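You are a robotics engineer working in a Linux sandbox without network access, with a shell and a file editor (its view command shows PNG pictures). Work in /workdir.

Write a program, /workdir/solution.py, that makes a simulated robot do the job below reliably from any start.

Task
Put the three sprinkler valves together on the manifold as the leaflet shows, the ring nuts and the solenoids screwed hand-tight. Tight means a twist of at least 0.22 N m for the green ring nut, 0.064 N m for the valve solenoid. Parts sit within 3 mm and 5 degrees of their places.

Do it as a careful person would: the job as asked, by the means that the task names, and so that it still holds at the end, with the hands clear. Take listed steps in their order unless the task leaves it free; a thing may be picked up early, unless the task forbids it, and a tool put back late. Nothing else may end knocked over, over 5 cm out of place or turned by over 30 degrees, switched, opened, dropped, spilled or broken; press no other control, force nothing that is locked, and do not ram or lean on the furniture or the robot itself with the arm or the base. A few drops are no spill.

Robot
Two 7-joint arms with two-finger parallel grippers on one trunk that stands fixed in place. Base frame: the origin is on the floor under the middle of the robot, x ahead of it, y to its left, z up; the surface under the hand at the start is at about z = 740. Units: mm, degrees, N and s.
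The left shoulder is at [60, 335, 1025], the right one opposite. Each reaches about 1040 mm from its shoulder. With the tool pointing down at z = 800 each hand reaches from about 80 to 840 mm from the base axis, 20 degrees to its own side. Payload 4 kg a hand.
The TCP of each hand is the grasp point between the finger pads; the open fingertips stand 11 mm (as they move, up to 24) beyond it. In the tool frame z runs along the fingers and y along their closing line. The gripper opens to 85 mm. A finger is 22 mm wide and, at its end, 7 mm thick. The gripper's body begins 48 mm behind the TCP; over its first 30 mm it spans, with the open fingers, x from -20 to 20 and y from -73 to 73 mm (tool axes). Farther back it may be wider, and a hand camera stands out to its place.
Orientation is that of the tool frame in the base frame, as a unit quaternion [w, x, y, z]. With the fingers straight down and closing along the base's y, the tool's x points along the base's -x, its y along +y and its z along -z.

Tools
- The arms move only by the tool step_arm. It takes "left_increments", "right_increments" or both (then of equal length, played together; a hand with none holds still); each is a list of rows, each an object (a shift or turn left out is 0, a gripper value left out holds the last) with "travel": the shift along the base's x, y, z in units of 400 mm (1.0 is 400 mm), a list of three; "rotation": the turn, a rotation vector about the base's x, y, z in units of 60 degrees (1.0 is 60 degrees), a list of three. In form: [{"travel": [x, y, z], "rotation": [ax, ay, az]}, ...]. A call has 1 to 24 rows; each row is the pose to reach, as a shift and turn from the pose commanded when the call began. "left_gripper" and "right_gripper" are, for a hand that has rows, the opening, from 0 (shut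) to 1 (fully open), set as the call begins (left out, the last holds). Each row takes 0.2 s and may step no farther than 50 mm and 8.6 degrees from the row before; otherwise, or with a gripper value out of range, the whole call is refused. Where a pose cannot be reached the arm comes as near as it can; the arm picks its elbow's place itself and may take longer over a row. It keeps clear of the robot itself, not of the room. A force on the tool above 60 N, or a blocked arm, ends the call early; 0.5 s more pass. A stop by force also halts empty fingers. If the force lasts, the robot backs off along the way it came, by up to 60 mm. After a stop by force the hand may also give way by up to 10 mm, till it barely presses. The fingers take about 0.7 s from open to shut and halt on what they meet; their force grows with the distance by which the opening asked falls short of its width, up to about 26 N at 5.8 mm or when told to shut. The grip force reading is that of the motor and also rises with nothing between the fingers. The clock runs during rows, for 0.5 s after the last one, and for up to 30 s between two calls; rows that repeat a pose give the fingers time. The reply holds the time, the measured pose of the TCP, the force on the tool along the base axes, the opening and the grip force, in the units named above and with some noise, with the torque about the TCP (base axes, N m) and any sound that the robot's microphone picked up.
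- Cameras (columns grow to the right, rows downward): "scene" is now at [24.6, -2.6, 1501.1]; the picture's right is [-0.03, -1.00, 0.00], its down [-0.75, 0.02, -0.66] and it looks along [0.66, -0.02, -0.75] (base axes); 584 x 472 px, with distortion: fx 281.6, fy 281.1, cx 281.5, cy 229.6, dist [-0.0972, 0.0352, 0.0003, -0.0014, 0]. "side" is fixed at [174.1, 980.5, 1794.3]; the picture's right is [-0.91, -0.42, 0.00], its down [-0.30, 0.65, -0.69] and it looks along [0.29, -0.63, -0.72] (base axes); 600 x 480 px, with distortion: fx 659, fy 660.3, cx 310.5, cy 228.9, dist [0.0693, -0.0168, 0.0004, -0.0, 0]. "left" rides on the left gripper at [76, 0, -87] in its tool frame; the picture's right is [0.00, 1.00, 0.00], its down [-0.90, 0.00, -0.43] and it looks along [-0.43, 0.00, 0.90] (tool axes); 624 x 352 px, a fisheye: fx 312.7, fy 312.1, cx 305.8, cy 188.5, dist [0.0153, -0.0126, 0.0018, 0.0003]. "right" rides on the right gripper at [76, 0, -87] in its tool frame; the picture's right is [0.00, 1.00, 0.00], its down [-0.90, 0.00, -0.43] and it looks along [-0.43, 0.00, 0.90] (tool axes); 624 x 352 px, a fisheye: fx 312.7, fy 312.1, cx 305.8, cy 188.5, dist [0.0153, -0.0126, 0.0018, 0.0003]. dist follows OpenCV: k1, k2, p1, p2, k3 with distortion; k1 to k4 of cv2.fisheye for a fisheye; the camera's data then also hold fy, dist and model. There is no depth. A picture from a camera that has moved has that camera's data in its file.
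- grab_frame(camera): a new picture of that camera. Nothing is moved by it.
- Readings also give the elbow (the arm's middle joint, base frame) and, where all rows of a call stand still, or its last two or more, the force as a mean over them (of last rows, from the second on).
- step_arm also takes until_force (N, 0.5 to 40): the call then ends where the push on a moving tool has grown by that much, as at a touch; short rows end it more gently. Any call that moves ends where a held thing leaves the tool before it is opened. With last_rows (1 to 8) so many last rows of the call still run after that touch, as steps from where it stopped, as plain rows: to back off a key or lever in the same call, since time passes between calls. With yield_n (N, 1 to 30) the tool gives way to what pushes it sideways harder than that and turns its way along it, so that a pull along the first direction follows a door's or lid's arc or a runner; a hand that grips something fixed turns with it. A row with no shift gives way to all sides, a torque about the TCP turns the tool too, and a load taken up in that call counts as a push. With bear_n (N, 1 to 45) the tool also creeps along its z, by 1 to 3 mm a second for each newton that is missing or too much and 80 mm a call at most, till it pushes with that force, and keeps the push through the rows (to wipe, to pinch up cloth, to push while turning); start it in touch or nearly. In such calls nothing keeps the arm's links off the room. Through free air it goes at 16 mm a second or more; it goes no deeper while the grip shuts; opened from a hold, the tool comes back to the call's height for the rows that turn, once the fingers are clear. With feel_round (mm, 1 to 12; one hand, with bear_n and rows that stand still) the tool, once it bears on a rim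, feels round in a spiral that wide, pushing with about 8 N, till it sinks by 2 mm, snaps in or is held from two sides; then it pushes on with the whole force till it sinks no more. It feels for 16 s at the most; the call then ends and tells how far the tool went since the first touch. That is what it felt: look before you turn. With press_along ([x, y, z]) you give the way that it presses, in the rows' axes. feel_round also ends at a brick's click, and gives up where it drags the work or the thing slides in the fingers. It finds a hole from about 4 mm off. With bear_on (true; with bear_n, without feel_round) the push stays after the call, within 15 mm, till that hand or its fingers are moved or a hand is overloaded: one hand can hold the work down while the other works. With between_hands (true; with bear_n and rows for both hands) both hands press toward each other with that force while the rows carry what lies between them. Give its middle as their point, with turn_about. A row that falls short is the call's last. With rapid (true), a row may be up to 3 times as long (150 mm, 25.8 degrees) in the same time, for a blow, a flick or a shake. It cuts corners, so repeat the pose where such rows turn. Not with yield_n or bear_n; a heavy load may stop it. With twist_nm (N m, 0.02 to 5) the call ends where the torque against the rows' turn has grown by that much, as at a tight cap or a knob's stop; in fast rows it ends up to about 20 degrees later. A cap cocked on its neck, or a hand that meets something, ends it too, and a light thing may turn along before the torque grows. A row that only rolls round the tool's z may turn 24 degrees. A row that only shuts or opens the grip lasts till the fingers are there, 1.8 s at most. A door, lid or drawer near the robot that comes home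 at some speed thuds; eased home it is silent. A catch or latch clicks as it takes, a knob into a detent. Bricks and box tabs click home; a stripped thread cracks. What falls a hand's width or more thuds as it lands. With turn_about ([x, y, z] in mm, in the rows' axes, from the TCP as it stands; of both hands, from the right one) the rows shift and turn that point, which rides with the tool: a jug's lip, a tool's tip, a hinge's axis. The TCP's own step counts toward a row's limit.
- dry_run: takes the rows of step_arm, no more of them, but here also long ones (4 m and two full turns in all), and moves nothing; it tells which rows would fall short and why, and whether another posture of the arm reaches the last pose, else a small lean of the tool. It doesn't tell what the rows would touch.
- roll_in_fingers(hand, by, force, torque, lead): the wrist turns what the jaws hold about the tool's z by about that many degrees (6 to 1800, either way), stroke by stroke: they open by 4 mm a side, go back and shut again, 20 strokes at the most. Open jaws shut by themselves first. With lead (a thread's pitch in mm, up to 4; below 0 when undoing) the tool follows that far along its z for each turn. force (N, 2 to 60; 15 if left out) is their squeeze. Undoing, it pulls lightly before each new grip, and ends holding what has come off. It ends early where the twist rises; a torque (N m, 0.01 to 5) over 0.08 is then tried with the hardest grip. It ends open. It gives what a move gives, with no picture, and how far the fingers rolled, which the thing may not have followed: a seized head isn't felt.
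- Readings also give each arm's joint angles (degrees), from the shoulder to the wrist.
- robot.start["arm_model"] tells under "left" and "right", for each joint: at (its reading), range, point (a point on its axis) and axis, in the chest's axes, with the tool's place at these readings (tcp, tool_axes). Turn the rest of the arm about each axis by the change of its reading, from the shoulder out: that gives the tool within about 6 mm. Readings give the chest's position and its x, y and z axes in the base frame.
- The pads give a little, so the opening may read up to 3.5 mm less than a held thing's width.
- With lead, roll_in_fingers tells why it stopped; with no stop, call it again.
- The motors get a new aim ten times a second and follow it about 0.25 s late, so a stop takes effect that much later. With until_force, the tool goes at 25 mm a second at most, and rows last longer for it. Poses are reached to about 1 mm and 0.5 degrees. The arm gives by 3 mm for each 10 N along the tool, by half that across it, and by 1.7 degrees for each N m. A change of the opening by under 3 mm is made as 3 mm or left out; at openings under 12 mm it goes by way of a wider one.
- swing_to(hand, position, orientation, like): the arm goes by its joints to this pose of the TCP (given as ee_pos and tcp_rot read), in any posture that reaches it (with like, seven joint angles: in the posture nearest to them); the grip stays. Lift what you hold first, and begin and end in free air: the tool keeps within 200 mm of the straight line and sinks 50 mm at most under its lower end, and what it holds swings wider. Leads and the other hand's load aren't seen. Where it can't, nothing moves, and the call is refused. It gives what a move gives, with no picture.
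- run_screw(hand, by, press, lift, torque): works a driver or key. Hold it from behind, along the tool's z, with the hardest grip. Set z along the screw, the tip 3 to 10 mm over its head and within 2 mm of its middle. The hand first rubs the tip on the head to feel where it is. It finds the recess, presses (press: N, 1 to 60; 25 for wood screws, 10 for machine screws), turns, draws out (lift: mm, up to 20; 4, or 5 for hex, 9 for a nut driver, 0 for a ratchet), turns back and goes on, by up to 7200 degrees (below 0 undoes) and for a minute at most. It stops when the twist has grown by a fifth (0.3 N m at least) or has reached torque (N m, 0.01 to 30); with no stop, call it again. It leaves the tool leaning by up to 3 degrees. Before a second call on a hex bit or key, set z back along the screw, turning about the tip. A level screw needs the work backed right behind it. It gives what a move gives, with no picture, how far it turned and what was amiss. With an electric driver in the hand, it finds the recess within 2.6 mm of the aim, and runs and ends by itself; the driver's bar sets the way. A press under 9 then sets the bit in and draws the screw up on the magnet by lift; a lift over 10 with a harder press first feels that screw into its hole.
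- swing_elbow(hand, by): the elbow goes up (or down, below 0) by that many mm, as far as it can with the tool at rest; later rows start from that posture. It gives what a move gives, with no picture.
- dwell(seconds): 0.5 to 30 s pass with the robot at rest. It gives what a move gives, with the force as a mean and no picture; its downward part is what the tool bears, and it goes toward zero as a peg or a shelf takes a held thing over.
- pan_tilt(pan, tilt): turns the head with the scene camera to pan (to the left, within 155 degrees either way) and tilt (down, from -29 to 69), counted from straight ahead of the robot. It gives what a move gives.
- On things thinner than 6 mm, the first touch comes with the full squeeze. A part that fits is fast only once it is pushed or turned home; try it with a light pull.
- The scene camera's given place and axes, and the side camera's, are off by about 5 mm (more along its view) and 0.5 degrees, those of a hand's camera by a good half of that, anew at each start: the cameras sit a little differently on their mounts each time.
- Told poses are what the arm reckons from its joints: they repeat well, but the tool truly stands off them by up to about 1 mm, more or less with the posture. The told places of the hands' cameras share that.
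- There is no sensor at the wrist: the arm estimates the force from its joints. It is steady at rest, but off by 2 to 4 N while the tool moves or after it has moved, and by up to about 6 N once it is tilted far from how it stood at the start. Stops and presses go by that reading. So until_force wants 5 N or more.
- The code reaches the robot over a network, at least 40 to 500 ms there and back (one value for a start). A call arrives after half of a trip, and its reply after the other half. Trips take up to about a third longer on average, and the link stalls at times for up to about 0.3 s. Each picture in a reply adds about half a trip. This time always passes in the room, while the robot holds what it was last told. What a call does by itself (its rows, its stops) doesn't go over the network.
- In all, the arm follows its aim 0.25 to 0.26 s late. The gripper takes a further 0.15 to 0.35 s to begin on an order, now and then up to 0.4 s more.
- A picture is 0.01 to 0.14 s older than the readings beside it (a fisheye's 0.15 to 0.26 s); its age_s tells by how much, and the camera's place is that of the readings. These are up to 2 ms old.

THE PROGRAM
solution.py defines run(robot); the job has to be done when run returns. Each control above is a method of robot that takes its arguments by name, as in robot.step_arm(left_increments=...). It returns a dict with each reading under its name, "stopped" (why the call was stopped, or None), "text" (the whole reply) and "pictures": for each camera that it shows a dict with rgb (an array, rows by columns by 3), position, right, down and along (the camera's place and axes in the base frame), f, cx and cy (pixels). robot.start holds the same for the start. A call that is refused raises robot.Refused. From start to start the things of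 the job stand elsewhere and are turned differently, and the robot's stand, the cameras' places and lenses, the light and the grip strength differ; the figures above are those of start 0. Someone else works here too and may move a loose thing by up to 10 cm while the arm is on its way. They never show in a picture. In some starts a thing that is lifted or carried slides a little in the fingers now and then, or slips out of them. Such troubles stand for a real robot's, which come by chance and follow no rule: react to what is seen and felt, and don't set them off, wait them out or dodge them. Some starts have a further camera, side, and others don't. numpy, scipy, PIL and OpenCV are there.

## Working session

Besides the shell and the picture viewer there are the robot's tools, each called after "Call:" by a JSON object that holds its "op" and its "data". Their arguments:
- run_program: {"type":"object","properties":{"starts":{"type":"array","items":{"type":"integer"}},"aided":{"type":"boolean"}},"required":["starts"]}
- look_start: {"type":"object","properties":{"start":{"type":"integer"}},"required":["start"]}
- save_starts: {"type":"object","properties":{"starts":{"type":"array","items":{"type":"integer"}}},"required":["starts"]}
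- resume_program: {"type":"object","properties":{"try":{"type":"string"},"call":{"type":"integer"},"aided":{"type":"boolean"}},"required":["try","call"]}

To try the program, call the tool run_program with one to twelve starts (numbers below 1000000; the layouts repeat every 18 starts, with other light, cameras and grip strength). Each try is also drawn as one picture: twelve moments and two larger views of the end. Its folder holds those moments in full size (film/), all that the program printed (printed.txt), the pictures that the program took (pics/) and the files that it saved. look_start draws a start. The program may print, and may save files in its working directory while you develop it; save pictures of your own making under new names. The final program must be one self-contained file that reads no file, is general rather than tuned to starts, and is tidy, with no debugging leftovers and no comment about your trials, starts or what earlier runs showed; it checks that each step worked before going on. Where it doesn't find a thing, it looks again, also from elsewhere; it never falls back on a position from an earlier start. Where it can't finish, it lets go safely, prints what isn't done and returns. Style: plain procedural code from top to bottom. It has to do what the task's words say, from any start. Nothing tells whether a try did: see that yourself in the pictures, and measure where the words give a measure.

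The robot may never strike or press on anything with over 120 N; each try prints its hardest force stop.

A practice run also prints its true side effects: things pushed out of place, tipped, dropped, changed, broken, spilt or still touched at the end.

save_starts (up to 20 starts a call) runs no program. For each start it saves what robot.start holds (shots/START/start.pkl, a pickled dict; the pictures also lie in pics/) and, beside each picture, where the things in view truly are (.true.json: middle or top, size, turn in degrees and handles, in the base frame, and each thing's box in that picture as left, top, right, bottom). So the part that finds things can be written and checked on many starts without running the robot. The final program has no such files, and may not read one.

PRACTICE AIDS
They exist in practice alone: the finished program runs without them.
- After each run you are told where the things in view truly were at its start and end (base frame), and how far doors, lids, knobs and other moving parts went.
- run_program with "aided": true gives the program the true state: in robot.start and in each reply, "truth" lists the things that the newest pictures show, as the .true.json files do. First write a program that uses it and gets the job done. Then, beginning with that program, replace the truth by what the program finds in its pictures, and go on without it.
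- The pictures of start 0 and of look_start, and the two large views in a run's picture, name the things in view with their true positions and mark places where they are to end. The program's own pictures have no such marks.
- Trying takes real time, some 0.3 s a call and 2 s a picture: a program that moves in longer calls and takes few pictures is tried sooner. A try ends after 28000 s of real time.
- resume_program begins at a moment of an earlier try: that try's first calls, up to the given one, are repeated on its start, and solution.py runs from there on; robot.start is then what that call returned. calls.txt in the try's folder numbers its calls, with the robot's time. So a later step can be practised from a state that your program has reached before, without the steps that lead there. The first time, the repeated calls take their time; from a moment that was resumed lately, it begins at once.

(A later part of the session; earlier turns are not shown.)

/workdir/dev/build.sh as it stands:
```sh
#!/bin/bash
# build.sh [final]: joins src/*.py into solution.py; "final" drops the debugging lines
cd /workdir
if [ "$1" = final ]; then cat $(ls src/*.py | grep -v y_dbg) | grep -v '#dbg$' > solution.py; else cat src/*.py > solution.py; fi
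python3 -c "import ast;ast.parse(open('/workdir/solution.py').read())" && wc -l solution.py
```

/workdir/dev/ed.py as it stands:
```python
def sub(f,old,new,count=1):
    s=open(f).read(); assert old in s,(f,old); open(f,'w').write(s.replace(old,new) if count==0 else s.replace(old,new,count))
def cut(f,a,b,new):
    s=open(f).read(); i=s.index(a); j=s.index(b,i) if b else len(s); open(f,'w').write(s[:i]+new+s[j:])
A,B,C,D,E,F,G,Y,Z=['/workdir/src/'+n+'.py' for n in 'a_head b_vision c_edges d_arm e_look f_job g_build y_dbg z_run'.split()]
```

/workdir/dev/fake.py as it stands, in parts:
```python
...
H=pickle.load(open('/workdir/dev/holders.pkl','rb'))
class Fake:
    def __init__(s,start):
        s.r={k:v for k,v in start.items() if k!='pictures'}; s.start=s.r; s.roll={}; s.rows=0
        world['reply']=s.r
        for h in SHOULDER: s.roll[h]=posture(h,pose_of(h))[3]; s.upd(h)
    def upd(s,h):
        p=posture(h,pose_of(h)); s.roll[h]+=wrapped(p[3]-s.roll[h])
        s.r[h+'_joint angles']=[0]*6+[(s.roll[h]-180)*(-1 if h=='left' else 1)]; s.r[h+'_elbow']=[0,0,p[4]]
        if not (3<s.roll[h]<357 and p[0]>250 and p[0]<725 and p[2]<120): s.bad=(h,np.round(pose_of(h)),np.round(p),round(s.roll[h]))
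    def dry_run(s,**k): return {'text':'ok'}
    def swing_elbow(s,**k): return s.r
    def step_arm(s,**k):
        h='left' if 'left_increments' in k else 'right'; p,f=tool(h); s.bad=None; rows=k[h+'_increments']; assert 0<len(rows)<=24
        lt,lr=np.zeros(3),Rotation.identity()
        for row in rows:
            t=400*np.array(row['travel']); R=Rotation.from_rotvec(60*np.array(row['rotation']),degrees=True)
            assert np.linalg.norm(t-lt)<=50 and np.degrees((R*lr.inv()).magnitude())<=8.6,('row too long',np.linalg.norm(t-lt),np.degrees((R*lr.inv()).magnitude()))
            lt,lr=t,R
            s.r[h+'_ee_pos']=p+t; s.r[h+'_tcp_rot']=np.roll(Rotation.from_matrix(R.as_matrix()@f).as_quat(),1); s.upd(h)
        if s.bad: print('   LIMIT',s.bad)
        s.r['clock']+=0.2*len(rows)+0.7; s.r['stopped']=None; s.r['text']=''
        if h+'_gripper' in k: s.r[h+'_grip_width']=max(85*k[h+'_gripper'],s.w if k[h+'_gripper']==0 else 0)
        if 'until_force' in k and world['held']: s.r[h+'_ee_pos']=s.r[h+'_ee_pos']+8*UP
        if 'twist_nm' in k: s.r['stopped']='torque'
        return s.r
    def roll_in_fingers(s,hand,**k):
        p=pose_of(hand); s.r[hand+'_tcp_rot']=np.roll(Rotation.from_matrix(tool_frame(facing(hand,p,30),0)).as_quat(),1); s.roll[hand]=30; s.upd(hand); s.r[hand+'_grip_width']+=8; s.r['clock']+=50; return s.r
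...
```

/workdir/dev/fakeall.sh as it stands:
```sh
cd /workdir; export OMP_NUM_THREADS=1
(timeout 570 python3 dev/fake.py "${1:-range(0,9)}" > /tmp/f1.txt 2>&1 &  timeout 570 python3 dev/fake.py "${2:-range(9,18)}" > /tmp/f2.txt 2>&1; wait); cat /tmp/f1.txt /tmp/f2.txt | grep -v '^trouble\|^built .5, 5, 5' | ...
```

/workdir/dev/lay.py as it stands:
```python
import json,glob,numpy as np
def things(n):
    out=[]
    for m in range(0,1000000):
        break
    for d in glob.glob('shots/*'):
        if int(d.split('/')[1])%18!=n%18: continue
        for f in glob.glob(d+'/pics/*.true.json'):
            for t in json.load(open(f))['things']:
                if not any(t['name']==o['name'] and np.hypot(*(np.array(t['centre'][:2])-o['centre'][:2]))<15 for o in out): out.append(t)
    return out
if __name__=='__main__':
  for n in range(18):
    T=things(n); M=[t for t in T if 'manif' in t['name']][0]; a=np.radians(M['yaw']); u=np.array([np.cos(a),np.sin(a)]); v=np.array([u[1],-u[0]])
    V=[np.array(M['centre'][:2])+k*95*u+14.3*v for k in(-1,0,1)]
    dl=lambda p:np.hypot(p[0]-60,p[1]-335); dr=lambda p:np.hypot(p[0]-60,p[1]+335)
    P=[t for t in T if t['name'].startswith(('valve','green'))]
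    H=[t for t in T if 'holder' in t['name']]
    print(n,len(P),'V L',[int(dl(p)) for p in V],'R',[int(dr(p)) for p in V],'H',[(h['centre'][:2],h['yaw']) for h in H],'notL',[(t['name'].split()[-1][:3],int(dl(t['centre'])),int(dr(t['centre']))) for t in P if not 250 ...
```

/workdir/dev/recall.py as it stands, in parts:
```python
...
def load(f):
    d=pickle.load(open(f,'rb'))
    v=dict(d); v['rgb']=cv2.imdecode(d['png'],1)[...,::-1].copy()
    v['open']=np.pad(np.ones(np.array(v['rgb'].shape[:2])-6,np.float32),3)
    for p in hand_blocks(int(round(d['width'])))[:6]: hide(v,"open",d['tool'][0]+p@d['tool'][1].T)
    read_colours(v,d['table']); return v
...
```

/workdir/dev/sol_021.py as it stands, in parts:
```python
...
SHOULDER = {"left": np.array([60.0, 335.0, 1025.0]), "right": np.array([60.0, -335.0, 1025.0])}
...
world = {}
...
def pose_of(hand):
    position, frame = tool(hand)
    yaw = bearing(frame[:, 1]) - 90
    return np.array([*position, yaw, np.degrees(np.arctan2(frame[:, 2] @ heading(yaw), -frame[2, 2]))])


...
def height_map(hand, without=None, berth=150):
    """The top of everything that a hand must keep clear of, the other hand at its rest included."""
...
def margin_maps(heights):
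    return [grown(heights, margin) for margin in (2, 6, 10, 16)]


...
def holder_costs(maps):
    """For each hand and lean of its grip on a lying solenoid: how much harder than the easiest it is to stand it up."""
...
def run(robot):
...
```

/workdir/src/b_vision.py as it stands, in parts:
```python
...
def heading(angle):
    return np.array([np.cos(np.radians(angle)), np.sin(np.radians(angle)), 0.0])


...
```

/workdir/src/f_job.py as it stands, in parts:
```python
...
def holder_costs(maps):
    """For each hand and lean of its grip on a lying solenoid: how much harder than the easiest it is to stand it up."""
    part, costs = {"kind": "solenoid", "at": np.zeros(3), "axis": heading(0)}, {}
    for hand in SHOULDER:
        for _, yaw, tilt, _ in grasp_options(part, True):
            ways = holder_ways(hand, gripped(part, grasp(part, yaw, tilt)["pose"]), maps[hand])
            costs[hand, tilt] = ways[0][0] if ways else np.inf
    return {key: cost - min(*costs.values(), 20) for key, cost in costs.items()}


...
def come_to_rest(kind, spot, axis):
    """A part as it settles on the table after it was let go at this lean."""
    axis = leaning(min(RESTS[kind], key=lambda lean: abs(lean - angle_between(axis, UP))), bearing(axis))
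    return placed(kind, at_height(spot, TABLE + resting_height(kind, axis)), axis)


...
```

```bash
cd /workdir; sed -i "s/^class Fake:/class Fake:\n    class Refused(Exception): pass/" dev/fake.py; grep -h "sim \|Error\|LIMIT\|TROUBLE" /tmp/f1.txt /tmp/f2.txt | cut -c1-220; cat > /tmp/dbg3.py <<'EOF'
src=open('/workdir/dev/fake.py').read().split("for N in eval(sys.argv[1])")[0]
import sys; sys.argv=['x','3']
exec(src)
N=3; rng=np.random.default_rng(N); stat=[]
fk=Fake(pickle.load(open(f'/workdir/shots/{N%18}/start.pkl','rb')))
class Stop(Exception): pass
def set_down(r=False):
    pickle.dump({k:v for k,v in world.items() if k!='robot'},open('/tmp/w3.pkl','wb')); raise Stop
try: run(fk)
except Stop: pass
print(world['held'],pose_of(world['held']['hand']))
maps={side: margin_maps(height_map(side)) for side in SHOULDER}
print(holder_costs(maps)); print(world['holder'],world['manifold'])
EOF
time python3 /tmp/dbg3.py; git -C /workdir status 2>/dev/null | head -1; grep -n "def set_down" -A32 dev/sol_021.py | cut -c1-170
```

```text
RuntimeError: no free spot for the solenoid
AttributeError: 'Fake' object has no attribute 'Refused'
0 sim 388 cpu 80 diaL sprL bonL nutR* nutL solL*[9]
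RuntimeError: no free spot for the solenoid
AttributeError: 'Fake' object has no attribute 'Refused'
1 sim 310 cpu 78 diaL sprL bonL nutL solL*
RuntimeError: no free spot for the solenoid
AttributeError: 'Fake' object has no attribute 'Refused'
2 sim 395 cpu 81 diaL sprL bonL nutR* nutL solL*[8]
RuntimeError: no free spot for the solenoid
AttributeError: 'Fake' object has no attribute 'Refused'
3 sim 316 cpu 87 diaL sprL bonL nutL solL*[8]
RuntimeError: no free spot for the solenoid
AttributeError: 'Fake' object has no attribute 'Refused'
9 sim 303 cpu 96 diaL sprL bonL nutL solL*[8]
RuntimeError: no free spot for the solenoid
AttributeError: 'Fake' object has no attribute 'Refused'
10 sim 313 cpu 79 diaL sprL bonL nutL solL*[8]
RuntimeError: no free spot for the solenoid
AttributeError: 'Fake' object has no attribute 'Refused'
11 sim 310 cpu 59 diaL sprL bonL nutL solL*[8]
RuntimeError: no free spot for the solenoid
AttributeError: 'Fake' object has no attribute 'Refused'
12 sim 312 cpu 79 diaL sprL bonL nutL solL*[8]
{'kind': 'solenoid', 'at': array([-3.5, -0. , 16. ]), 'tilt': np.float64(0.0), 'axis': array([1., 0., 0.]), 'taken at': array([-3.5, -0. , 16. ]), 'hand': 'left', 'width': 27.6, 'from holder': np.False_} [ 204.8 -134.5  800.    86.     0. ]
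{('left', 25): inf, ('left', 33): inf, ('left', 40): inf, ('left', -45): inf, ('left', -38): inf, ('right', 25): inf, ('right', 33): inf, ('right', 40): inf, ('right', -45): inf, ('right', -38): inf}
{'at': array([265.4, 101.9,   0. ]), 'yaw': 90, 'fit': 1} {'at': array([450.8, 153. ,   0. ]), 'yaw': np.float64(-97.99999999999999)}
1255:def set_down():
1256-    """Sets the held part, as it lay, on a free spot of the table from which it can be brought on."""
1257-    held = world["held"]
1258-    hand, kind = held["hand"], held["kind"]
1259-    maps, points = {side: margin_maps(height_map(side)) for side in SHOULDER}, hand_points(held["width"] + 16)
1260-    onward = holder_costs(maps) if kind == "solenoid" else None
1261-    for spot in free_spots(hand, kind):
1262-        middle = at_height(spot, held["height"])
1263-        poses = [holding_pose(held, middle, yaw, held["tilt"]) for yaw in range(0, 360, 30)]
1264-        poses = [pose for pose in poses if can_reach(hand, pose) and crowding(maps[hand], points, pose) == 0]
1265-        for pose in sorted(poses, key=lambda pose: awkwardness(hand, pose))[:None if onward else 1]:
1266-            part = {"kind": kind, "at": middle, "axis": tool_frame(*pose[3:]) @ held["axis"]}
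1267-            above = pulled_in(hand, shifted(pose, 20 * UP))
1268-            easy = any(way["cost"] < 2 for side in SHOULDER for way in useful_grasps(side, part, maps[side], onward))
1269-            if easy and plan_route(hand, above, 0):
1270-                travel(hand, above)
1271-                feel(hand, pose, 7)
1272-                world["parts"].append({**let_go(held["width"] + 16), **part})
1273-                return
1274-    raise RuntimeError(f"no free spot for the {kind}")
1275-
1276-
1277-def lower_into(middle, yaw, entry):
1278-    """Lowers the held part upright to a place from 'entry' above it; tells whether it came to rest there."""
1279-    hand, pose = world["held"]["hand"], holding_pose(world["held"], middle, yaw)
1280-    slide(hand, shifted(pose, (entry + 13) * UP))
1281-    slide(hand, shifted(pose, (entry + 4) * UP), 3)
1282-    short = feel(hand, pose, 9)
1283-    log("lowered", middle, "short", short, "lateral", (tool(hand)[0] - pose[:3])[:2])  #dbg
1284-    if not -7.5 < short < 2.2:
1285-        slide(hand, shifted(pose, (entry + 13) * UP), 6)
1286-    return -7.5 < short < 2.2
1287-
real	0m24.758s
user	0m24.424s
sys	0m0.234s
```

```bash
cd /workdir; python3 - <<'EOF'
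exec(open('/workdir/dev/ed.py').read())
sub(F,'''{"kind": "solenoid", "at": np.zeros(3), "axis": heading(0)}, {}''','''come_to_rest("solenoid", np.zeros(3), heading(0)), {}''')
EOF
bash dev/build.sh; time bash dev/fakeall.sh "range(0,5)" "range(9,14)" 2>&1 | tail -22 | cut -c1-200
```

```text
1665 solution.py
All three valves are built, and their ring nuts and solenoids are tight.
0 sim 1589 cpu 124 diaL sprL bonL nutR* nutL solL*[9] solL-38[9] H194 solL diaL diaL*-12 diaL sprL sprL bonL bonR* bonL nutR* nutL nutR* nutL solL*[9] solR-38[11] H160 solL solR*-30[12] solR-45[10] H2
All three valves are built, and their ring nuts and solenoids are tight.
1 sim 1490 cpu 114 diaL sprL bonL nutL solL* solL-45[10] H165 solL diaL diaL sprL sprL bonL bonR*-22 bonL nutL nutR* nutL solR* solL-38[10] H188 solL solR*-15 solL-38[10] H188 solL
All three valves are built, and their ring nuts and solenoids are tight.
2 sim 1528 cpu 86 diaL sprL bonL nutR* nutL solL40 H329 solL diaL diaL sprL sprL bonL bonR* bonL nutR* nutL nutR* nutL solR-38 H206 solL solL*[9] solR-38[10] H206 solL
All three valves are built, and their ring nuts and solenoids are tight.
3 sim 1418 cpu 92 diaL sprL bonL nutL solR-38[11] H158 solL diaL diaL sprL sprL bonL bonL nutL nutR* nutL solL*[8] solL-45[9] H167 solL solR*-15[11] solL-38[10] H187 solL
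All three valves are built, and their ring nuts and solenoids are tight.
4 sim 1399 cpu 94 diaL sprL bonL nutL solL-45[9] H199 solL diaL diaL sprL sprR* sprL bonL bonL nutL nutR* nutL solL*[8] solL-38[10] H166 solL solL* solL-45[9] H199 solL
All three valves are built, and their ring nuts and solenoids are tight.
9 sim 1535 cpu 91 diaL sprL bonL nutL solR25[11] H327 solL diaL diaL sprL sprL bonR* bonL bonL*-12 bonL nutR* nutL nutR* nutL solR33 H328 solL solR*[9] solR-45[10] H153 solL
All three valves are built, and their ring nuts and solenoids are tight.
10 sim 1460 cpu 114 diaL sprL bonL nutL solL*[8] solL-45[9] H159 solL diaL diaL sprL sprL bonL bonR* bonL nutL nutR*12 nutL solL*[8] solL-38[10] H164 solL solR*[9] solR-38[11] H214 solL
All three valves are built, and their ring nuts and solenoids are tight.
11 sim 1547 cpu 93 diaL sprL bonL nutL solL33[10] H328 solL diaL diaL*-22 diaL sprL sprL*-12 sprL bonR* bonL bonR*-12 bonL nutR* nutL nutR* nutL solL25 H327 solL solR*-15[10] solL-38[9] H158 solL
All three valves are built, and their ring nuts and solenoids are tight.
12 sim 1386 cpu 82 diaL sprL bonL nutL solL-38[10] H197 solL diaL*-12 diaL diaL*-22 diaL sprL sprL bonL bonR* bonL nutL nutL solR-45[11] H230 solL solL*[8] solL-38[9] H197 solL
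All three valves are built, and their ring nuts and solenoids are tight.
13 sim 1361 cpu 93 diaL sprL bonL nutL solL-45[9] H163 solL diaL diaL sprL sprL bonL bonR* bonL nutL nutL solL*[8] solL-38[10] H191 solL solR*[11] solR-38[11] H145 solL
real	8m31.374s
user	16m13.296s
sys	0m3.837s
```

Call:
{"op": "run_program", "data": {"starts": [108,109,110,111,112,113,114,115,116,117], "aided": true}}

```text
start 108: the program ran to its end; ended at 2205 s after 1048 calls; force stops 0; side effects: none; picture: runs/025_start108/film.png
truly, at the start (base frame, mm): sprinkler manifold middle [551.0, 62.0, 773.0], turned 92.0 degrees; valve diaphragm middle [514.0, 290.0, 753.0], turned -30.0 degrees; valve spring middle [590.0, 322.0, 749.0], turned -148.0 degrees; valve bonnet middle [345.0, -60.0, 756.0], turned -176.0 degrees; valve diaphragm middle [781.0, 388.0, 753.0], turned 146.0 degrees; valve spring middle [430.0, 165.0, 749.0], turned 166.0 degrees; valve bonnet middle [403.0, -154.0, 756.0], turned -100.0 degrees; valve diaphragm middle [678.0, 109.0, 753.0], turned -14.0 degrees; valve spring middle [656.0, 330.0, 749.0], turned 119.0 degrees; valve bonnet middle [587.0, -146.0, 756.0], turned 110.0 degrees; green ring nut middle [500.0, -233.0, 749.0], turned 78.0 degrees; valve solenoid middle [461.0, -151.0, 754.0], turned -124.0 degrees; green ring nut middle [413.0, -340.0, 749.0], turned 122.0 degrees; valve solenoid middle [404.0, 223.0, 754.0], turned -44.0 degrees; green ring nut middle [636.0, -281.0, 749.0], turned -90.0 degrees; valve solenoid middle [330.0, 359.0, 754.0], turned -30.0 degrees
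truly, at the end (base frame, mm): sprinkler manifold middle [556.0, 60.0, 773.0], turned 92.0 degrees; valve diaphragm middle [571.0, 60.0, 800.0], turned -43.0 degrees; valve spring middle [568.0, 155.0, 808.0], turned 59.0 degrees; valve bonnet middle [574.0, -34.0, 816.0], turned -147.0 degrees; valve diaphragm middle [568.0, 155.0, 800.0], turned 115.0 degrees; valve spring middle [574.0, -34.0, 808.0], turned 152.0 degrees; valve bonnet middle [571.0, 60.0, 816.0], turned -70.0 degrees; valve diaphragm middle [574.0, -34.0, 800.0], turned -31.0 degrees; valve spring middle [572.0, 60.0, 808.0], turned 88.0 degrees; valve bonnet middle [568.0, 155.0, 816.0], turned 155.0 degrees; green ring nut middle [571.0, 61.0, 805.0], turned -63.0 degrees; valve solenoid middle [574.0, -34.0, 849.0], turned 4.0 degrees; green ring nut middle [574.0, -34.0, 805.0], turned -33.0 degrees; valve solenoid middle [571.0, 60.0, 849.0], turned -81.0 degrees; green ring nut middle [568.0, 156.0, 805.0], turned 131.0 degrees; valve solenoid middle [568.0, 155.0, 849.0], turned -19.0 degrees
Mishap: the diaphragm slipped out of the fingers
Mishap: the left arm cannot follow its way
Mishap: the spring slipped out of the fingers
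Mishap: the solenoid slipped out of the fingers
Mishap: the solenoid does not go into the holder
All three valves are built, and their ring nuts and solenoids are tight.

start 109: the program ran to its end; ended at 1889 s after 788 calls; force stops 0; side effects: none; picture: runs/025_start109/film.png
truly, at the start (base frame, mm): sprinkler manifold middle [480.0, 200.0, 773.0], turned -90.0 degrees; valve diaphragm middle [422.0, 447.0, 753.0], turned 149.0 degrees; valve spring middle [621.0, 433.0, 749.0], turned -94.0 degrees; valve bonnet middle [708.0, -20.0, 756.0], turned 65.0 degrees; valve diaphragm middle [633.0, 188.0, 753.0], turned -148.0 degrees; valve spring middle [615.0, 269.0, 749.0], turned -152.0 degrees; valve bonnet middle [328.0, -157.0, 756.0], turned -97.0 degrees; valve diaphragm middle [631.0, 337.0, 753.0], turned 20.0 degrees; valve spring middle [351.0, 585.0, 749.0], turned 122.0 degrees; valve bonnet middle [354.0, -59.0, 756.0], turned 142.0 degrees; green ring nut middle [468.0, -222.0, 749.0], turned -71.0 degrees; valve solenoid middle [329.0, 327.0, 754.0], turned -51.0 degrees; green ring nut middle [444.0, -76.0, 749.0], turned -171.0 degrees; valve solenoid middle [268.0, 276.0, 754.0], turned 148.0 degrees; green ring nut middle [546.0, -129.0, 749.0], turned -90.0 degrees; valve solenoid middle [347.0, 93.0, 754.0], turned 85.0 degrees
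truly, at the end (base frame, mm): sprinkler manifold middle [477.0, 199.0, 773.0], turned -90.0 degrees; valve diaphragm middle [463.0, 294.0, 800.0], turned 119.0 degrees; valve spring middle [463.0, 293.0, 808.0], turned -112.0 degrees; valve bonnet middle [462.0, 104.0, 816.0], turned 50.0 degrees; valve diaphragm middle [462.0, 104.0, 800.0], turned -162.0 degrees; valve spring middle [463.0, 105.0, 808.0], turned -168.0 degrees; valve bonnet middle [462.0, 199.0, 816.0], turned -51.0 degrees; valve diaphragm middle [463.0, 199.0, 800.0], turned -11.0 degrees; valve spring middle [463.0, 199.0, 808.0], turned 61.0 degrees; valve bonnet middle [462.0, 294.0, 816.0], turned -173.0 degrees; green ring nut middle [462.0, 104.0, 805.0], turned 161.0 degrees; valve solenoid middle [462.0, 294.0, 849.0], turned 20.0 degrees; green ring nut middle [462.0, 294.0, 805.0], turned 48.0 degrees; valve solenoid middle [462.0, 104.0, 849.0], turned -121.0 degrees; green ring nut middle [462.0, 199.0, 805.0], turned 98.0 degrees; valve solenoid middle [462.0, 199.0, 849.0], turned -152.0 degrees
Mishap: the solenoid is not where it was seen
All three valves are built, and their ring nuts and solenoids are tight.

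start 110: the program ran to its end; ended at 1806 s after 837 calls; force stops 0; side effects: none; picture: runs/025_start110/film.png
truly, at the start (base frame, mm): sprinkler manifold middle [510.0, 94.0, 773.0], turned 87.0 degrees; valve diaphragm middle [415.0, 415.0, 753.0], turned 96.0 degrees; valve spring middle [421.0, 532.0, 749.0], turned 119.0 degrees; valve bonnet middle [403.0, -203.0, 756.0], turned 70.0 degrees; valve diaphragm middle [332.0, 266.0, 753.0], turned 168.0 degrees; valve spring middle [482.0, 300.0, 749.0], turned 53.0 degrees; valve bonnet middle [375.0, -87.0, 756.0], turned 175.0 degrees; valve diaphragm middle [586.0, 436.0, 753.0], turned -168.0 degrees; valve spring middle [443.0, 315.0, 749.0], turned 84.0 degrees; valve bonnet middle [654.0, -77.0, 756.0], turned -61.0 degrees; green ring nut middle [409.0, -294.0, 749.0], turned 84.0 degrees; valve solenoid middle [400.0, 352.0, 754.0], turned -25.0 degrees; green ring nut middle [572.0, -200.0, 749.0], turned 87.0 degrees; valve solenoid middle [346.0, 173.0, 754.0], turned 61.0 degrees; green ring nut middle [698.0, -228.0, 749.0], turned -97.0 degrees; valve solenoid middle [649.0, 24.0, 754.0], turned -166.0 degrees
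truly, at the end (base frame, mm): sprinkler manifold middle [516.0, 98.0, 773.0], turned 88.0 degrees; valve diaphragm middle [535.0, 192.0, 800.0], turned 68.0 degrees; valve spring middle [529.0, 3.0, 808.0], turned 58.0 degrees; valve bonnet middle [527.0, 3.0, 816.0], turned 87.0 degrees; valve diaphragm middle [532.0, 97.0, 800.0], turned 151.0 degrees; valve spring middle [535.0, 193.0, 808.0], turned 55.0 degrees; valve bonnet middle [532.0, 98.0, 816.0], turned -155.0 degrees; valve diaphragm middle [528.0, 3.0, 800.0], turned 148.0 degrees; valve spring middle [532.0, 98.0, 808.0], turned 52.0 degrees; valve bonnet middle [535.0, 193.0, 816.0], turned -49.0 degrees; green ring nut middle [535.0, 193.0, 805.0], turned -26.0 degrees; valve solenoid middle [535.0, 193.0, 849.0], turned -154.0 degrees; green ring nut middle [528.0, 3.0, 805.0], turned -156.0 degrees; valve solenoid middle [532.0, 98.0, 849.0], turned -162.0 degrees; green ring nut middle [531.0, 98.0, 805.0], turned 15.0 degrees; valve solenoid middle [527.0, 3.0, 849.0], turned -164.0 degrees
Mishap: no clear way for the left hand
Mishap: no clear way for the left hand
All three valves are built, and their ring nuts and solenoids are tight.

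start 111: the program ran to its end; ended at 1803 s after 846 calls; force stops 0; side effects: none; picture: runs/025_start111/film.png
truly, at the start (base frame, mm): sprinkler manifold middle [465.0, 151.0, 773.0], turned -98.0 degrees; valve diaphragm middle [544.0, 523.0, 753.0], turned -91.0 degrees; valve spring middle [599.0, 224.0, 749.0], turned 53.0 degrees; valve bonnet middle [322.0, -214.0, 756.0], turned 89.0 degrees; valve diaphragm middle [370.0, 473.0, 753.0], turned -98.0 degrees; valve spring middle [355.0, 395.0, 749.0], turned 178.0 degrees; valve bonnet middle [323.0, -325.0, 756.0], turned 84.0 degrees; valve diaphragm middle [576.0, 388.0, 753.0], turned -55.0 degrees; valve spring middle [511.0, 430.0, 749.0], turned 14.0 degrees; valve bonnet middle [520.0, -132.0, 756.0], turned -95.0 degrees; green ring nut middle [428.0, -139.0, 749.0], turned -58.0 degrees; valve solenoid middle [218.0, 304.0, 754.0], turned 34.0 degrees; green ring nut middle [302.0, -127.0, 749.0], turned -57.0 degrees; valve solenoid middle [205.0, -131.0, 754.0], turned 176.0 degrees; green ring nut middle [559.0, -247.0, 749.0], turned 146.0 degrees; valve solenoid middle [315.0, 333.0, 754.0], turned -6.0 degrees
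truly, at the end (base frame, mm): sprinkler manifold middle [467.0, 154.0, 773.0], turned -98.0 degrees; valve diaphragm middle [452.0, 156.0, 800.0], turned -137.0 degrees; valve spring middle [438.0, 63.0, 808.0], turned 108.0 degrees; valve bonnet middle [452.0, 157.0, 816.0], turned 133.0 degrees; valve diaphragm middle [467.0, 251.0, 800.0], turned -144.0 degrees; valve spring middle [452.0, 157.0, 808.0], turned 133.0 degrees; valve bonnet middle [439.0, 63.0, 816.0], turned 125.0 degrees; valve diaphragm middle [438.0, 63.0, 800.0], turned -100.0 degrees; valve spring middle [467.0, 251.0, 808.0], turned -17.0 degrees; valve bonnet middle [466.0, 250.0, 816.0], turned -66.0 degrees; green ring nut middle [452.0, 157.0, 805.0], turned 144.0 degrees; valve solenoid middle [452.0, 157.0, 849.0], turned -20.0 degrees; green ring nut middle [466.0, 251.0, 805.0], turned 162.0 degrees; valve solenoid middle [466.0, 250.0, 849.0], turned -159.0 degrees; green ring nut middle [439.0, 63.0, 805.0], turned 68.0 degrees; valve solenoid middle [439.0, 63.0, 849.0], turned -120.0 degrees
Mishap: the solenoid slipped out of the fingers
Mishap: the solenoid slipped out of the fingers
All three valves are built, and their ring nuts and solenoids are tight.

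start 112: the program ran to its end; ended at 2033 s after 951 calls; force stops 0; side effects: valve solenoid on the floor; picture: runs/025_start112/film.png
truly, at the start (base frame, mm): sprinkler manifold middle [530.0, 150.0, 773.0], turned -90.0 degrees; valve diaphragm middle [411.0, 351.0, 753.0], turned -89.0 degrees; valve spring middle [678.0, 221.0, 749.0], turned 70.0 degrees; valve bonnet middle [460.0, -55.0, 756.0], turned 112.0 degrees; valve diaphragm middle [600.0, 394.0, 753.0], turned 80.0 degrees; valve spring middle [328.0, 302.0, 749.0], turned 48.0 degrees; valve bonnet middle [342.0, -4.0, 756.0], turned 137.0 degrees; valve diaphragm middle [748.0, 500.0, 753.0], turned -134.0 degrees; valve spring middle [658.0, 325.0, 749.0], turned 4.0 degrees; valve bonnet middle [645.0, -42.0, 756.0], turned -176.0 degrees; green ring nut middle [337.0, -228.0, 749.0], turned -113.0 degrees; valve solenoid middle [409.0, 503.0, 754.0], turned 171.0 degrees; green ring nut middle [463.0, -251.0, 749.0], turned 140.0 degrees; valve solenoid middle [425.0, 83.0, 754.0], turned -12.0 degrees; green ring nut middle [567.0, -136.0, 749.0], turned -138.0 degrees; valve solenoid middle [474.0, -147.0, 754.0], turned -43.0 degrees
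truly, at the end (base frame, mm): sprinkler manifold middle [531.0, 150.0, 773.0], turned -89.0 degrees; valve diaphragm middle [518.0, 55.0, 800.0], turned -134.0 degrees; valve spring middle [517.0, 149.0, 808.0], turned 141.0 degrees; valve bonnet middle [516.0, 245.0, 816.0], turned 143.0 degrees; valve diaphragm middle [516.0, 245.0, 800.0], turned 67.0 degrees; valve spring middle [518.0, 54.0, 808.0], turned 19.0 degrees; valve bonnet middle [518.0, 55.0, 816.0], turned 153.0 degrees; valve diaphragm middle [517.0, 150.0, 800.0], turned -168.0 degrees; valve spring middle [516.0, 245.0, 808.0], turned 4.0 degrees; valve bonnet middle [517.0, 150.0, 816.0], turned -161.0 degrees; green ring nut middle [516.0, 245.0, 805.0], turned 120.0 degrees; valve solenoid middle [517.0, 150.0, 849.0], turned -64.0 degrees; green ring nut middle [517.0, 55.0, 805.0], turned -4.0 degrees; valve solenoid middle [-281.0, 333.0, 14.0], turned 66.0 degrees; green ring nut middle [516.0, 150.0, 805.0], turned 47.0 degrees; valve solenoid middle [516.0, 245.0, 849.0], turned -163.0 degrees
Mishap: the spring slipped out of the fingers
Mishap: the spring slipped out of the fingers
Mishap: the nut slipped out of the fingers
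Mishap: the solenoid slipped out of the fingers
Mishap: the solenoid slipped out of the fingers
Mishap: no solenoid within reach
Not done: BEDS solenoid

start 113: the program ran to its end; ended at 2043 s after 812 calls; force stops 0; side effects: none; picture: runs/025_start113/film.png
truly, at the start (base frame, mm): sprinkler manifold middle [430.0, 250.0, 773.0], turned -90.0 degrees; valve diaphragm middle [306.0, 432.0, 753.0], turned 106.0 degrees; valve spring middle [218.0, 419.0, 749.0], turned -4.0 degrees; valve bonnet middle [373.0, 46.0, 756.0], turned -5.0 degrees; valve diaphragm middle [502.0, 460.0, 753.0], turned -31.0 degrees; valve spring middle [550.0, 297.0, 749.0], turned -81.0 degrees; valve bonnet middle [593.0, 226.0, 756.0], turned 46.0 degrees; valve diaphragm middle [522.0, 571.0, 753.0], turned 38.0 degrees; valve spring middle [423.0, 434.0, 749.0], turned 85.0 degrees; valve bonnet middle [577.0, 87.0, 756.0], turned -120.0 degrees; green ring nut middle [531.0, -8.0, 749.0], turned -31.0 degrees; valve solenoid middle [362.0, 588.0, 754.0], turned 39.0 degrees; green ring nut middle [303.0, -54.0, 749.0], turned -55.0 degrees; valve solenoid middle [243.0, 177.0, 754.0], turned -50.0 degrees; green ring nut middle [421.0, -92.0, 749.0], turned -120.0 degrees; valve solenoid middle [215.0, 42.0, 754.0], turned 141.0 degrees
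truly, at the end (base frame, mm): sprinkler manifold middle [432.0, 252.0, 773.0], turned -90.0 degrees; valve diaphragm middle [417.0, 157.0, 800.0], turned 60.0 degrees; valve spring middle [417.0, 156.0, 808.0], turned -49.0 degrees; valve bonnet middle [417.0, 157.0, 816.0], turned 23.0 degrees; valve diaphragm middle [416.0, 347.0, 800.0], turned -45.0 degrees; valve spring middle [416.0, 346.0, 808.0], turned -83.0 degrees; valve bonnet middle [417.0, 346.0, 816.0], turned 60.0 degrees; valve diaphragm middle [417.0, 252.0, 800.0], turned -8.0 degrees; valve spring middle [417.0, 252.0, 808.0], turned 41.0 degrees; valve bonnet middle [416.0, 252.0, 816.0], turned -105.0 degrees; green ring nut middle [417.0, 252.0, 805.0], turned 172.0 degrees; valve solenoid middle [416.0, 252.0, 849.0], turned -146.0 degrees; green ring nut middle [417.0, 347.0, 805.0], turned 178.0 degrees; valve solenoid middle [417.0, 157.0, 849.0], turned -108.0 degrees; green ring nut middle [417.0, 157.0, 805.0], turned 67.0 degrees; valve solenoid middle [417.0, 346.0, 849.0], turned -12.0 degrees
Mishap: the fingers missed the bonnet
All three valves are built, and their ring nuts and solenoids are tight.

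start 114: the program ran to its end; ended at 1768 s after 839 calls; force stops 0; side effects: none; picture: runs/025_start114/film.png
truly, at the start (base frame, mm): sprinkler manifold middle [607.0, 245.0, 773.0], turned 77.0 degrees; valve diaphragm middle [634.0, 593.0, 753.0], turned 66.0 degrees; valve spring middle [460.0, 600.0, 749.0], turned 164.0 degrees; valve bonnet middle [552.0, 4.0, 756.0], turned 92.0 degrees; valve diaphragm middle [457.0, 461.0, 753.0], turned -170.0 degrees; valve spring middle [725.0, 503.0, 749.0], turned -124.0 degrees; valve bonnet middle [646.0, 3.0, 756.0], turned -59.0 degrees; valve diaphragm middle [550.0, 487.0, 753.0], turned -99.0 degrees; valve spring middle [698.0, 461.0, 749.0], turned 39.0 degrees; valve bonnet middle [391.0, 77.0, 756.0], turned -54.0 degrees; green ring nut middle [472.0, -12.0, 749.0], turned -63.0 degrees; valve solenoid middle [380.0, 416.0, 754.0], turned 14.0 degrees; green ring nut middle [516.0, -179.0, 749.0], turned -22.0 degrees; valve solenoid middle [405.0, 579.0, 754.0], turned -46.0 degrees; green ring nut middle [620.0, -89.0, 749.0], turned 77.0 degrees; valve solenoid middle [351.0, 289.0, 754.0], turned 178.0 degrees
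truly, at the end (base frame, mm): sprinkler manifold middle [606.0, 241.0, 773.0], turned 76.0 degrees; valve diaphragm middle [643.0, 330.0, 800.0], turned 36.0 degrees; valve spring middle [644.0, 329.0, 808.0], turned 134.0 degrees; valve bonnet middle [599.0, 145.0, 816.0], turned 104.0 degrees; valve diaphragm middle [599.0, 145.0, 800.0], turned 156.0 degrees; valve spring middle [621.0, 237.0, 808.0], turned -140.0 degrees; valve bonnet middle [643.0, 330.0, 816.0], turned -30.0 degrees; valve diaphragm middle [621.0, 237.0, 800.0], turned -129.0 degrees; valve spring middle [599.0, 144.0, 808.0], turned 8.0 degrees; valve bonnet middle [621.0, 237.0, 816.0], turned -24.0 degrees; green ring nut middle [621.0, 238.0, 805.0], turned 155.0 degrees; valve solenoid middle [599.0, 145.0, 849.0], turned -99.0 degrees; green ring nut middle [643.0, 330.0, 805.0], turned 120.0 degrees; valve solenoid middle [621.0, 237.0, 849.0], turned 45.0 degrees; green ring nut middle [599.0, 145.0, 805.0], turned -98.0 degrees; valve solenoid middle [643.0, 330.0, 849.0], turned -49.0 degrees
Mishap: the solenoid is not where it was seen
Mishap: no solenoid within reach
All three valves are built, and their ring nuts and solenoids are tight.

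start 115: the program ran to its end; ended at 1793 s after 846 calls; force stops 0; side effects: none; picture: runs/025_start115/film.png
truly, at the start (base frame, mm): sprinkler manifold middle [414.0, 148.0, 773.0], turned -93.0 degrees; valve diaphragm middle [446.0, 471.0, 753.0], turned 151.0 degrees; valve spring middle [589.0, 362.0, 749.0], turned 105.0 degrees; valve bonnet middle [501.0, -60.0, 756.0], turned 30.0 degrees; valve diaphragm middle [300.0, 369.0, 753.0], turned 107.0 degrees; valve spring middle [366.0, 451.0, 749.0], turned 50.0 degrees; valve bonnet middle [443.0, -263.0, 756.0], turned 164.0 degrees; valve diaphragm middle [231.0, 309.0, 753.0], turned 143.0 degrees; valve spring middle [726.0, 436.0, 749.0], turned 40.0 degrees; valve bonnet middle [475.0, 344.0, 756.0], turned -2.0 degrees; green ring nut middle [273.0, -228.0, 749.0], turned 82.0 degrees; valve solenoid middle [552.0, 150.0, 754.0], turned 93.0 degrees; green ring nut middle [439.0, -163.0, 749.0], turned 11.0 degrees; valve solenoid middle [207.0, -153.0, 754.0], turned 133.0 degrees; green ring nut middle [607.0, -105.0, 749.0], turned 66.0 degrees; valve solenoid middle [268.0, 29.0, 754.0], turned 22.0 degrees
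truly, at the end (base frame, mm): sprinkler manifold middle [415.0, 149.0, 773.0], turned -93.0 degrees; valve diaphragm middle [405.0, 244.0, 800.0], turned 123.0 degrees; valve spring middle [400.0, 150.0, 808.0], turned 74.0 degrees; valve bonnet middle [406.0, 244.0, 816.0], turned 61.0 degrees; valve diaphragm middle [395.0, 55.0, 800.0], turned 60.0 degrees; valve bonnet middle [395.0, 55.0, 816.0], turned -137.0 degrees; valve diaphragm middle [400.0, 150.0, 800.0], turned 156.0 degrees; valve spring middle [394.0, 55.0, 808.0], turned -22.0 degrees; valve bonnet middle [401.0, 149.0, 816.0], turned -48.0 degrees; green ring nut middle [406.0, 244.0, 805.0], turned -42.0 degrees; valve solenoid middle [401.0, 149.0, 849.0], turned -82.0 degrees; green ring nut middle [400.0, 149.0, 805.0], turned -130.0 degrees; valve solenoid middle [406.0, 244.0, 849.0], turned -16.0 degrees; green ring nut middle [395.0, 54.0, 805.0], turned -123.0 degrees; valve solenoid middle [395.0, 55.0, 849.0], turned -154.0 degrees; pipe elbow middle [800.0, -350.0, 764.0], turned -65.0 degrees
Mishap: the fingers missed the diaphragm
Mishap: the diaphragm is not where it was seen
Mishap: no clear way for the left hand
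Mishap: no clear way for the left hand
All three valves are built, and their ring nuts and solenoids are tight.

start 116: the program ran to its end; ended at 1883 s after 835 calls; force stops 0; side effects: none; picture: runs/025_start116/film.png
truly, at the start (base frame, mm): sprinkler manifold middle [613.0, 102.0, 773.0], turned -84.0 degrees; valve diaphragm middle [685.0, 337.0, 753.0], turned 19.0 degrees; valve spring middle [474.0, 245.0, 749.0], turned 157.0 degrees; valve bonnet middle [498.0, -135.0, 756.0], turned -45.0 degrees; valve diaphragm middle [584.0, 351.0, 753.0], turned 136.0 degrees; valve spring middle [575.0, 428.0, 749.0], turned 90.0 degrees; valve bonnet middle [426.0, -232.0, 756.0], turned -121.0 degrees; valve diaphragm middle [816.0, 169.0, 753.0], turned -169.0 degrees; valve spring middle [738.0, 385.0, 749.0], turned 57.0 degrees; valve bonnet middle [660.0, -263.0, 756.0], turned 96.0 degrees; green ring nut middle [805.0, -112.0, 749.0], turned -2.0 degrees; valve solenoid middle [761.0, 168.0, 754.0], turned 6.0 degrees; green ring nut middle [775.0, 68.0, 749.0], turned 40.0 degrees; valve solenoid middle [453.0, 301.0, 754.0], turned -138.0 degrees; green ring nut middle [510.0, -315.0, 749.0], turned 179.0 degrees; valve solenoid middle [600.0, -162.0, 754.0], turned 56.0 degrees
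truly, at the end (base frame, mm): sprinkler manifold middle [606.0, 100.0, 773.0], turned -85.0 degrees; valve diaphragm middle [591.0, 99.0, 800.0], turned -12.0 degrees; valve spring middle [598.0, 3.0, 808.0], turned 142.0 degrees; valve bonnet middle [582.0, 193.0, 816.0], turned -16.0 degrees; valve diaphragm middle [582.0, 193.0, 800.0], turned 121.0 degrees; valve spring middle [582.0, 192.0, 808.0], turned 58.0 degrees; valve bonnet middle [590.0, 99.0, 816.0], turned -76.0 degrees; valve diaphragm middle [599.0, 3.0, 800.0], turned 160.0 degrees; valve spring middle [591.0, 99.0, 808.0], turned 26.0 degrees; valve bonnet middle [599.0, 4.0, 816.0], turned 109.0 degrees; green ring nut middle [599.0, 4.0, 805.0], turned -84.0 degrees; valve solenoid middle [590.0, 99.0, 849.0], turned -94.0 degrees; green ring nut middle [591.0, 99.0, 805.0], turned -161.0 degrees; valve solenoid middle [599.0, 4.0, 849.0], turned -119.0 degrees; green ring nut middle [582.0, 193.0, 805.0], turned 57.0 degrees; valve solenoid middle [582.0, 193.0, 849.0], turned -166.0 degrees
Mishap: the fingers missed the diaphragm
All three valves are built, and their ring nuts and solenoids are tight.

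start 117: the program ran to its end; ended at 1810 s after 882 calls; force stops 0; side effects: none; picture: runs/025_start117/film.png
truly, at the start (base frame, mm): sprinkler manifold middle [571.0, 20.0, 773.0], turned -89.0 degrees; valve diaphragm middle [509.0, 362.0, 753.0], turned 31.0 degrees; valve spring middle [643.0, 294.0, 749.0], turned -17.0 degrees; valve bonnet middle [314.0, -101.0, 756.0], turned -112.0 degrees; valve diaphragm middle [438.0, -10.0, 753.0], turned 32.0 degrees; valve spring middle [429.0, 111.0, 749.0], turned 172.0 degrees; valve bonnet middle [295.0, -384.0, 756.0], turned -122.0 degrees; valve diaphragm middle [608.0, 368.0, 753.0], turned 56.0 degrees; valve spring middle [532.0, 225.0, 749.0], turned -32.0 degrees; valve bonnet middle [633.0, -191.0, 756.0], turned 110.0 degrees; green ring nut middle [390.0, -311.0, 749.0], turned -159.0 degrees; valve solenoid middle [280.0, 265.0, 754.0], turned 45.0 degrees; green ring nut middle [477.0, -326.0, 749.0], turned 172.0 degrees; valve solenoid middle [266.0, 167.0, 754.0], turned 16.0 degrees; green ring nut middle [415.0, -121.0, 749.0], turned -54.0 degrees; valve solenoid middle [354.0, -236.0, 754.0], turned -159.0 degrees
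truly, at the end (base frame, mm): sprinkler manifold middle [569.0, 16.0, 773.0], turned -89.0 degrees; valve diaphragm middle [554.0, 16.0, 800.0], turned -16.0 degrees; valve spring middle [555.0, 17.0, 808.0], turned -47.0 degrees; valve bonnet middle [553.0, 110.0, 816.0], turned -81.0 degrees; valve diaphragm middle [553.0, 111.0, 800.0], turned 47.0 degrees; valve spring middle [555.0, -79.0, 808.0], turned 159.0 degrees; valve bonnet middle [554.0, 16.0, 816.0], turned -93.0 degrees; valve diaphragm middle [555.0, -80.0, 800.0], turned 8.0 degrees; valve spring middle [553.0, 111.0, 808.0], turned -44.0 degrees; valve bonnet middle [555.0, -79.0, 816.0], turned 137.0 degrees; green ring nut middle [555.0, -79.0, 805.0], turned 45.0 degrees; valve solenoid middle [555.0, -79.0, 849.0], turned -37.0 degrees; green ring nut middle [554.0, 16.0, 805.0], turned 44.0 degrees; valve solenoid middle [554.0, 16.0, 849.0], turned -47.0 degrees; green ring nut middle [553.0, 111.0, 805.0], turned 148.0 degrees; valve solenoid middle [553.0, 110.0, 849.0], turned -56.0 degrees
Mishap: the fingers missed the bonnet
All three valves are built, and their ring nuts and solenoids are tight.
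```

```bash
cd /workdir; for r in 108 111 112; do echo == $r; grep -B3 "slipped" runs/025_start$r/log.txt | grep "step\|TROUBLE" | sed -e 's/F \[[^]]*\]//' -e 's/the commanded pose.*//' | cut -c1-230; done
```

```text
== 108
99 step left 23 {until_force: 7} [ 514.7  289.9  780.6 -165.2   -0. ] w 32.00   
101 step left 4 {left_gripper: 0.00} [ 514.8  289.9  780.8 -165.2   -0. ] w 12.00   
103 step left 6 {} [ 515.   289.9  811.4 -165.2    0.2] w 0.00  stopped in row 6 (left hand): the held thing left the tool; 
103 TROUBLE the diaphragm slipped out of the fingers
817 step left 4 {left_gripper: 0.00} [ 590.4  321.8  771.8 -164.9   -0.3] w 17.90   
819 step left 6 {} [ 590.7  321.8  801.7 -164.9   -0.2] w 17.90   
822 step left 19 {} [ 577.   197.9  866.6 -179.5    0.1] w 0.00  stopped in row 10 (left hand): the held thing left the tool; 
822 TROUBLE the spring slipped out of the fingers
1590 step right 23 {until_force: 7} [ 390.   283.8  768.5 -148.9  -38. ] w 48.10   
1592 step right 4 {right_gripper: 0.00} [ 390.1  284.   767.5 -148.9  -38. ] w 27.10   
1594 step right 6 {} [ 390.5  283.6  798.4 -148.9  -38. ] w 0.00  stopped in row 6 (right hand): the held thing left the tool; 
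1594 TROUBLE the solenoid slipped out of the fingers
== 111
1522 step right 22 {} [422.8   8.3 891.3 -92.8  -0. ] w 27.60   
1525 step right 18 {} [ 408.1 -133.5  889.1  -89.8   -2.3] w 0.00  stopped in row 9 (right hand): the held thing left the tool; 
1525 TROUBLE the solenoid slipped out of the fingers
1613 step left 6 {} [ 393.5 -237.1  798.1 -179.1  -38.1] w 27.20   
1618 step left 22 {} [ 378.2  -52.1  838.1 -158.9   -0. ] w 0.00  stopped in row 17 (left hand): the held thing left the tool; 
1618 TROUBLE the solenoid slipped out of the fingers
== 112
680 step left 4 {left_gripper: 0.00} [678.7 222.3 772.5  30.3  -0.3] w 17.70   
682 step left 6 {} [679.1 222.3 802.   30.3  -0.2] w 17.70   
684 step left 18 {} [678.2 222.1 867.4  30.1  -0.2] w 0.00  stopped in row 4 (left hand): the held thing left the tool; 
684 TROUBLE the spring slipped out of the fingers
715 step left 23 {until_force: 7} [677.9 221.9 772.3  29.8  -0.1] w 37.60   
717 step left 4 {left_gripper: 0.00} [678.  222.2 772.2  29.8   0. ] w 17.30   
719 step left 6 {} [678.2 222.2 803.   29.8   0. ] w 0.00  stopped in row 6 (left hand): the held thing left the tool; 
719 TROUBLE the spring slipped out of the fingers
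1008 step left 4 {left_gripper: 0.00} [ 567.9 -135.1  764.4 -195.3   -0. ] w 58.00   
1010 step left 6 {} [ 567.9 -135.2  793.9 -195.3    0.2] w 58.00   
1012 step left 23 {} [ 568.  -134.7  864.7 -195.3    0.3] w 9.10  stopped in row 4 (left hand): the held thing left the tool; 
1012 TROUBLE the nut slipped out of the fingers
1468 step left 6 {} [465.3 487.  797.5 -60.4 -37.9] w 27.20   
1472 step left 21 {} [449.3 366.6 823.5 -80.1  -2.3] w 0.00  stopped in row 9 (left hand): the held thing left the tool; 
1472 TROUBLE the solenoid slipped out of the fingers
1869 step left 4 {left_gripper: 0.00} [ 365.3  207.5  790.2 -179.9    0.3] w 27.20   
1871 step left 6 {} [ 364.8  207.5  820.4 -179.9    0.3] w 27.20   
1874 step left 16 {} [ 376.9  195.7  894.5 -181.5    0.3] w 0.00  stopped in row 5 (left hand): the held thing left the tool; 
1874 TROUBLE the solenoid slipped out of the fingers
```

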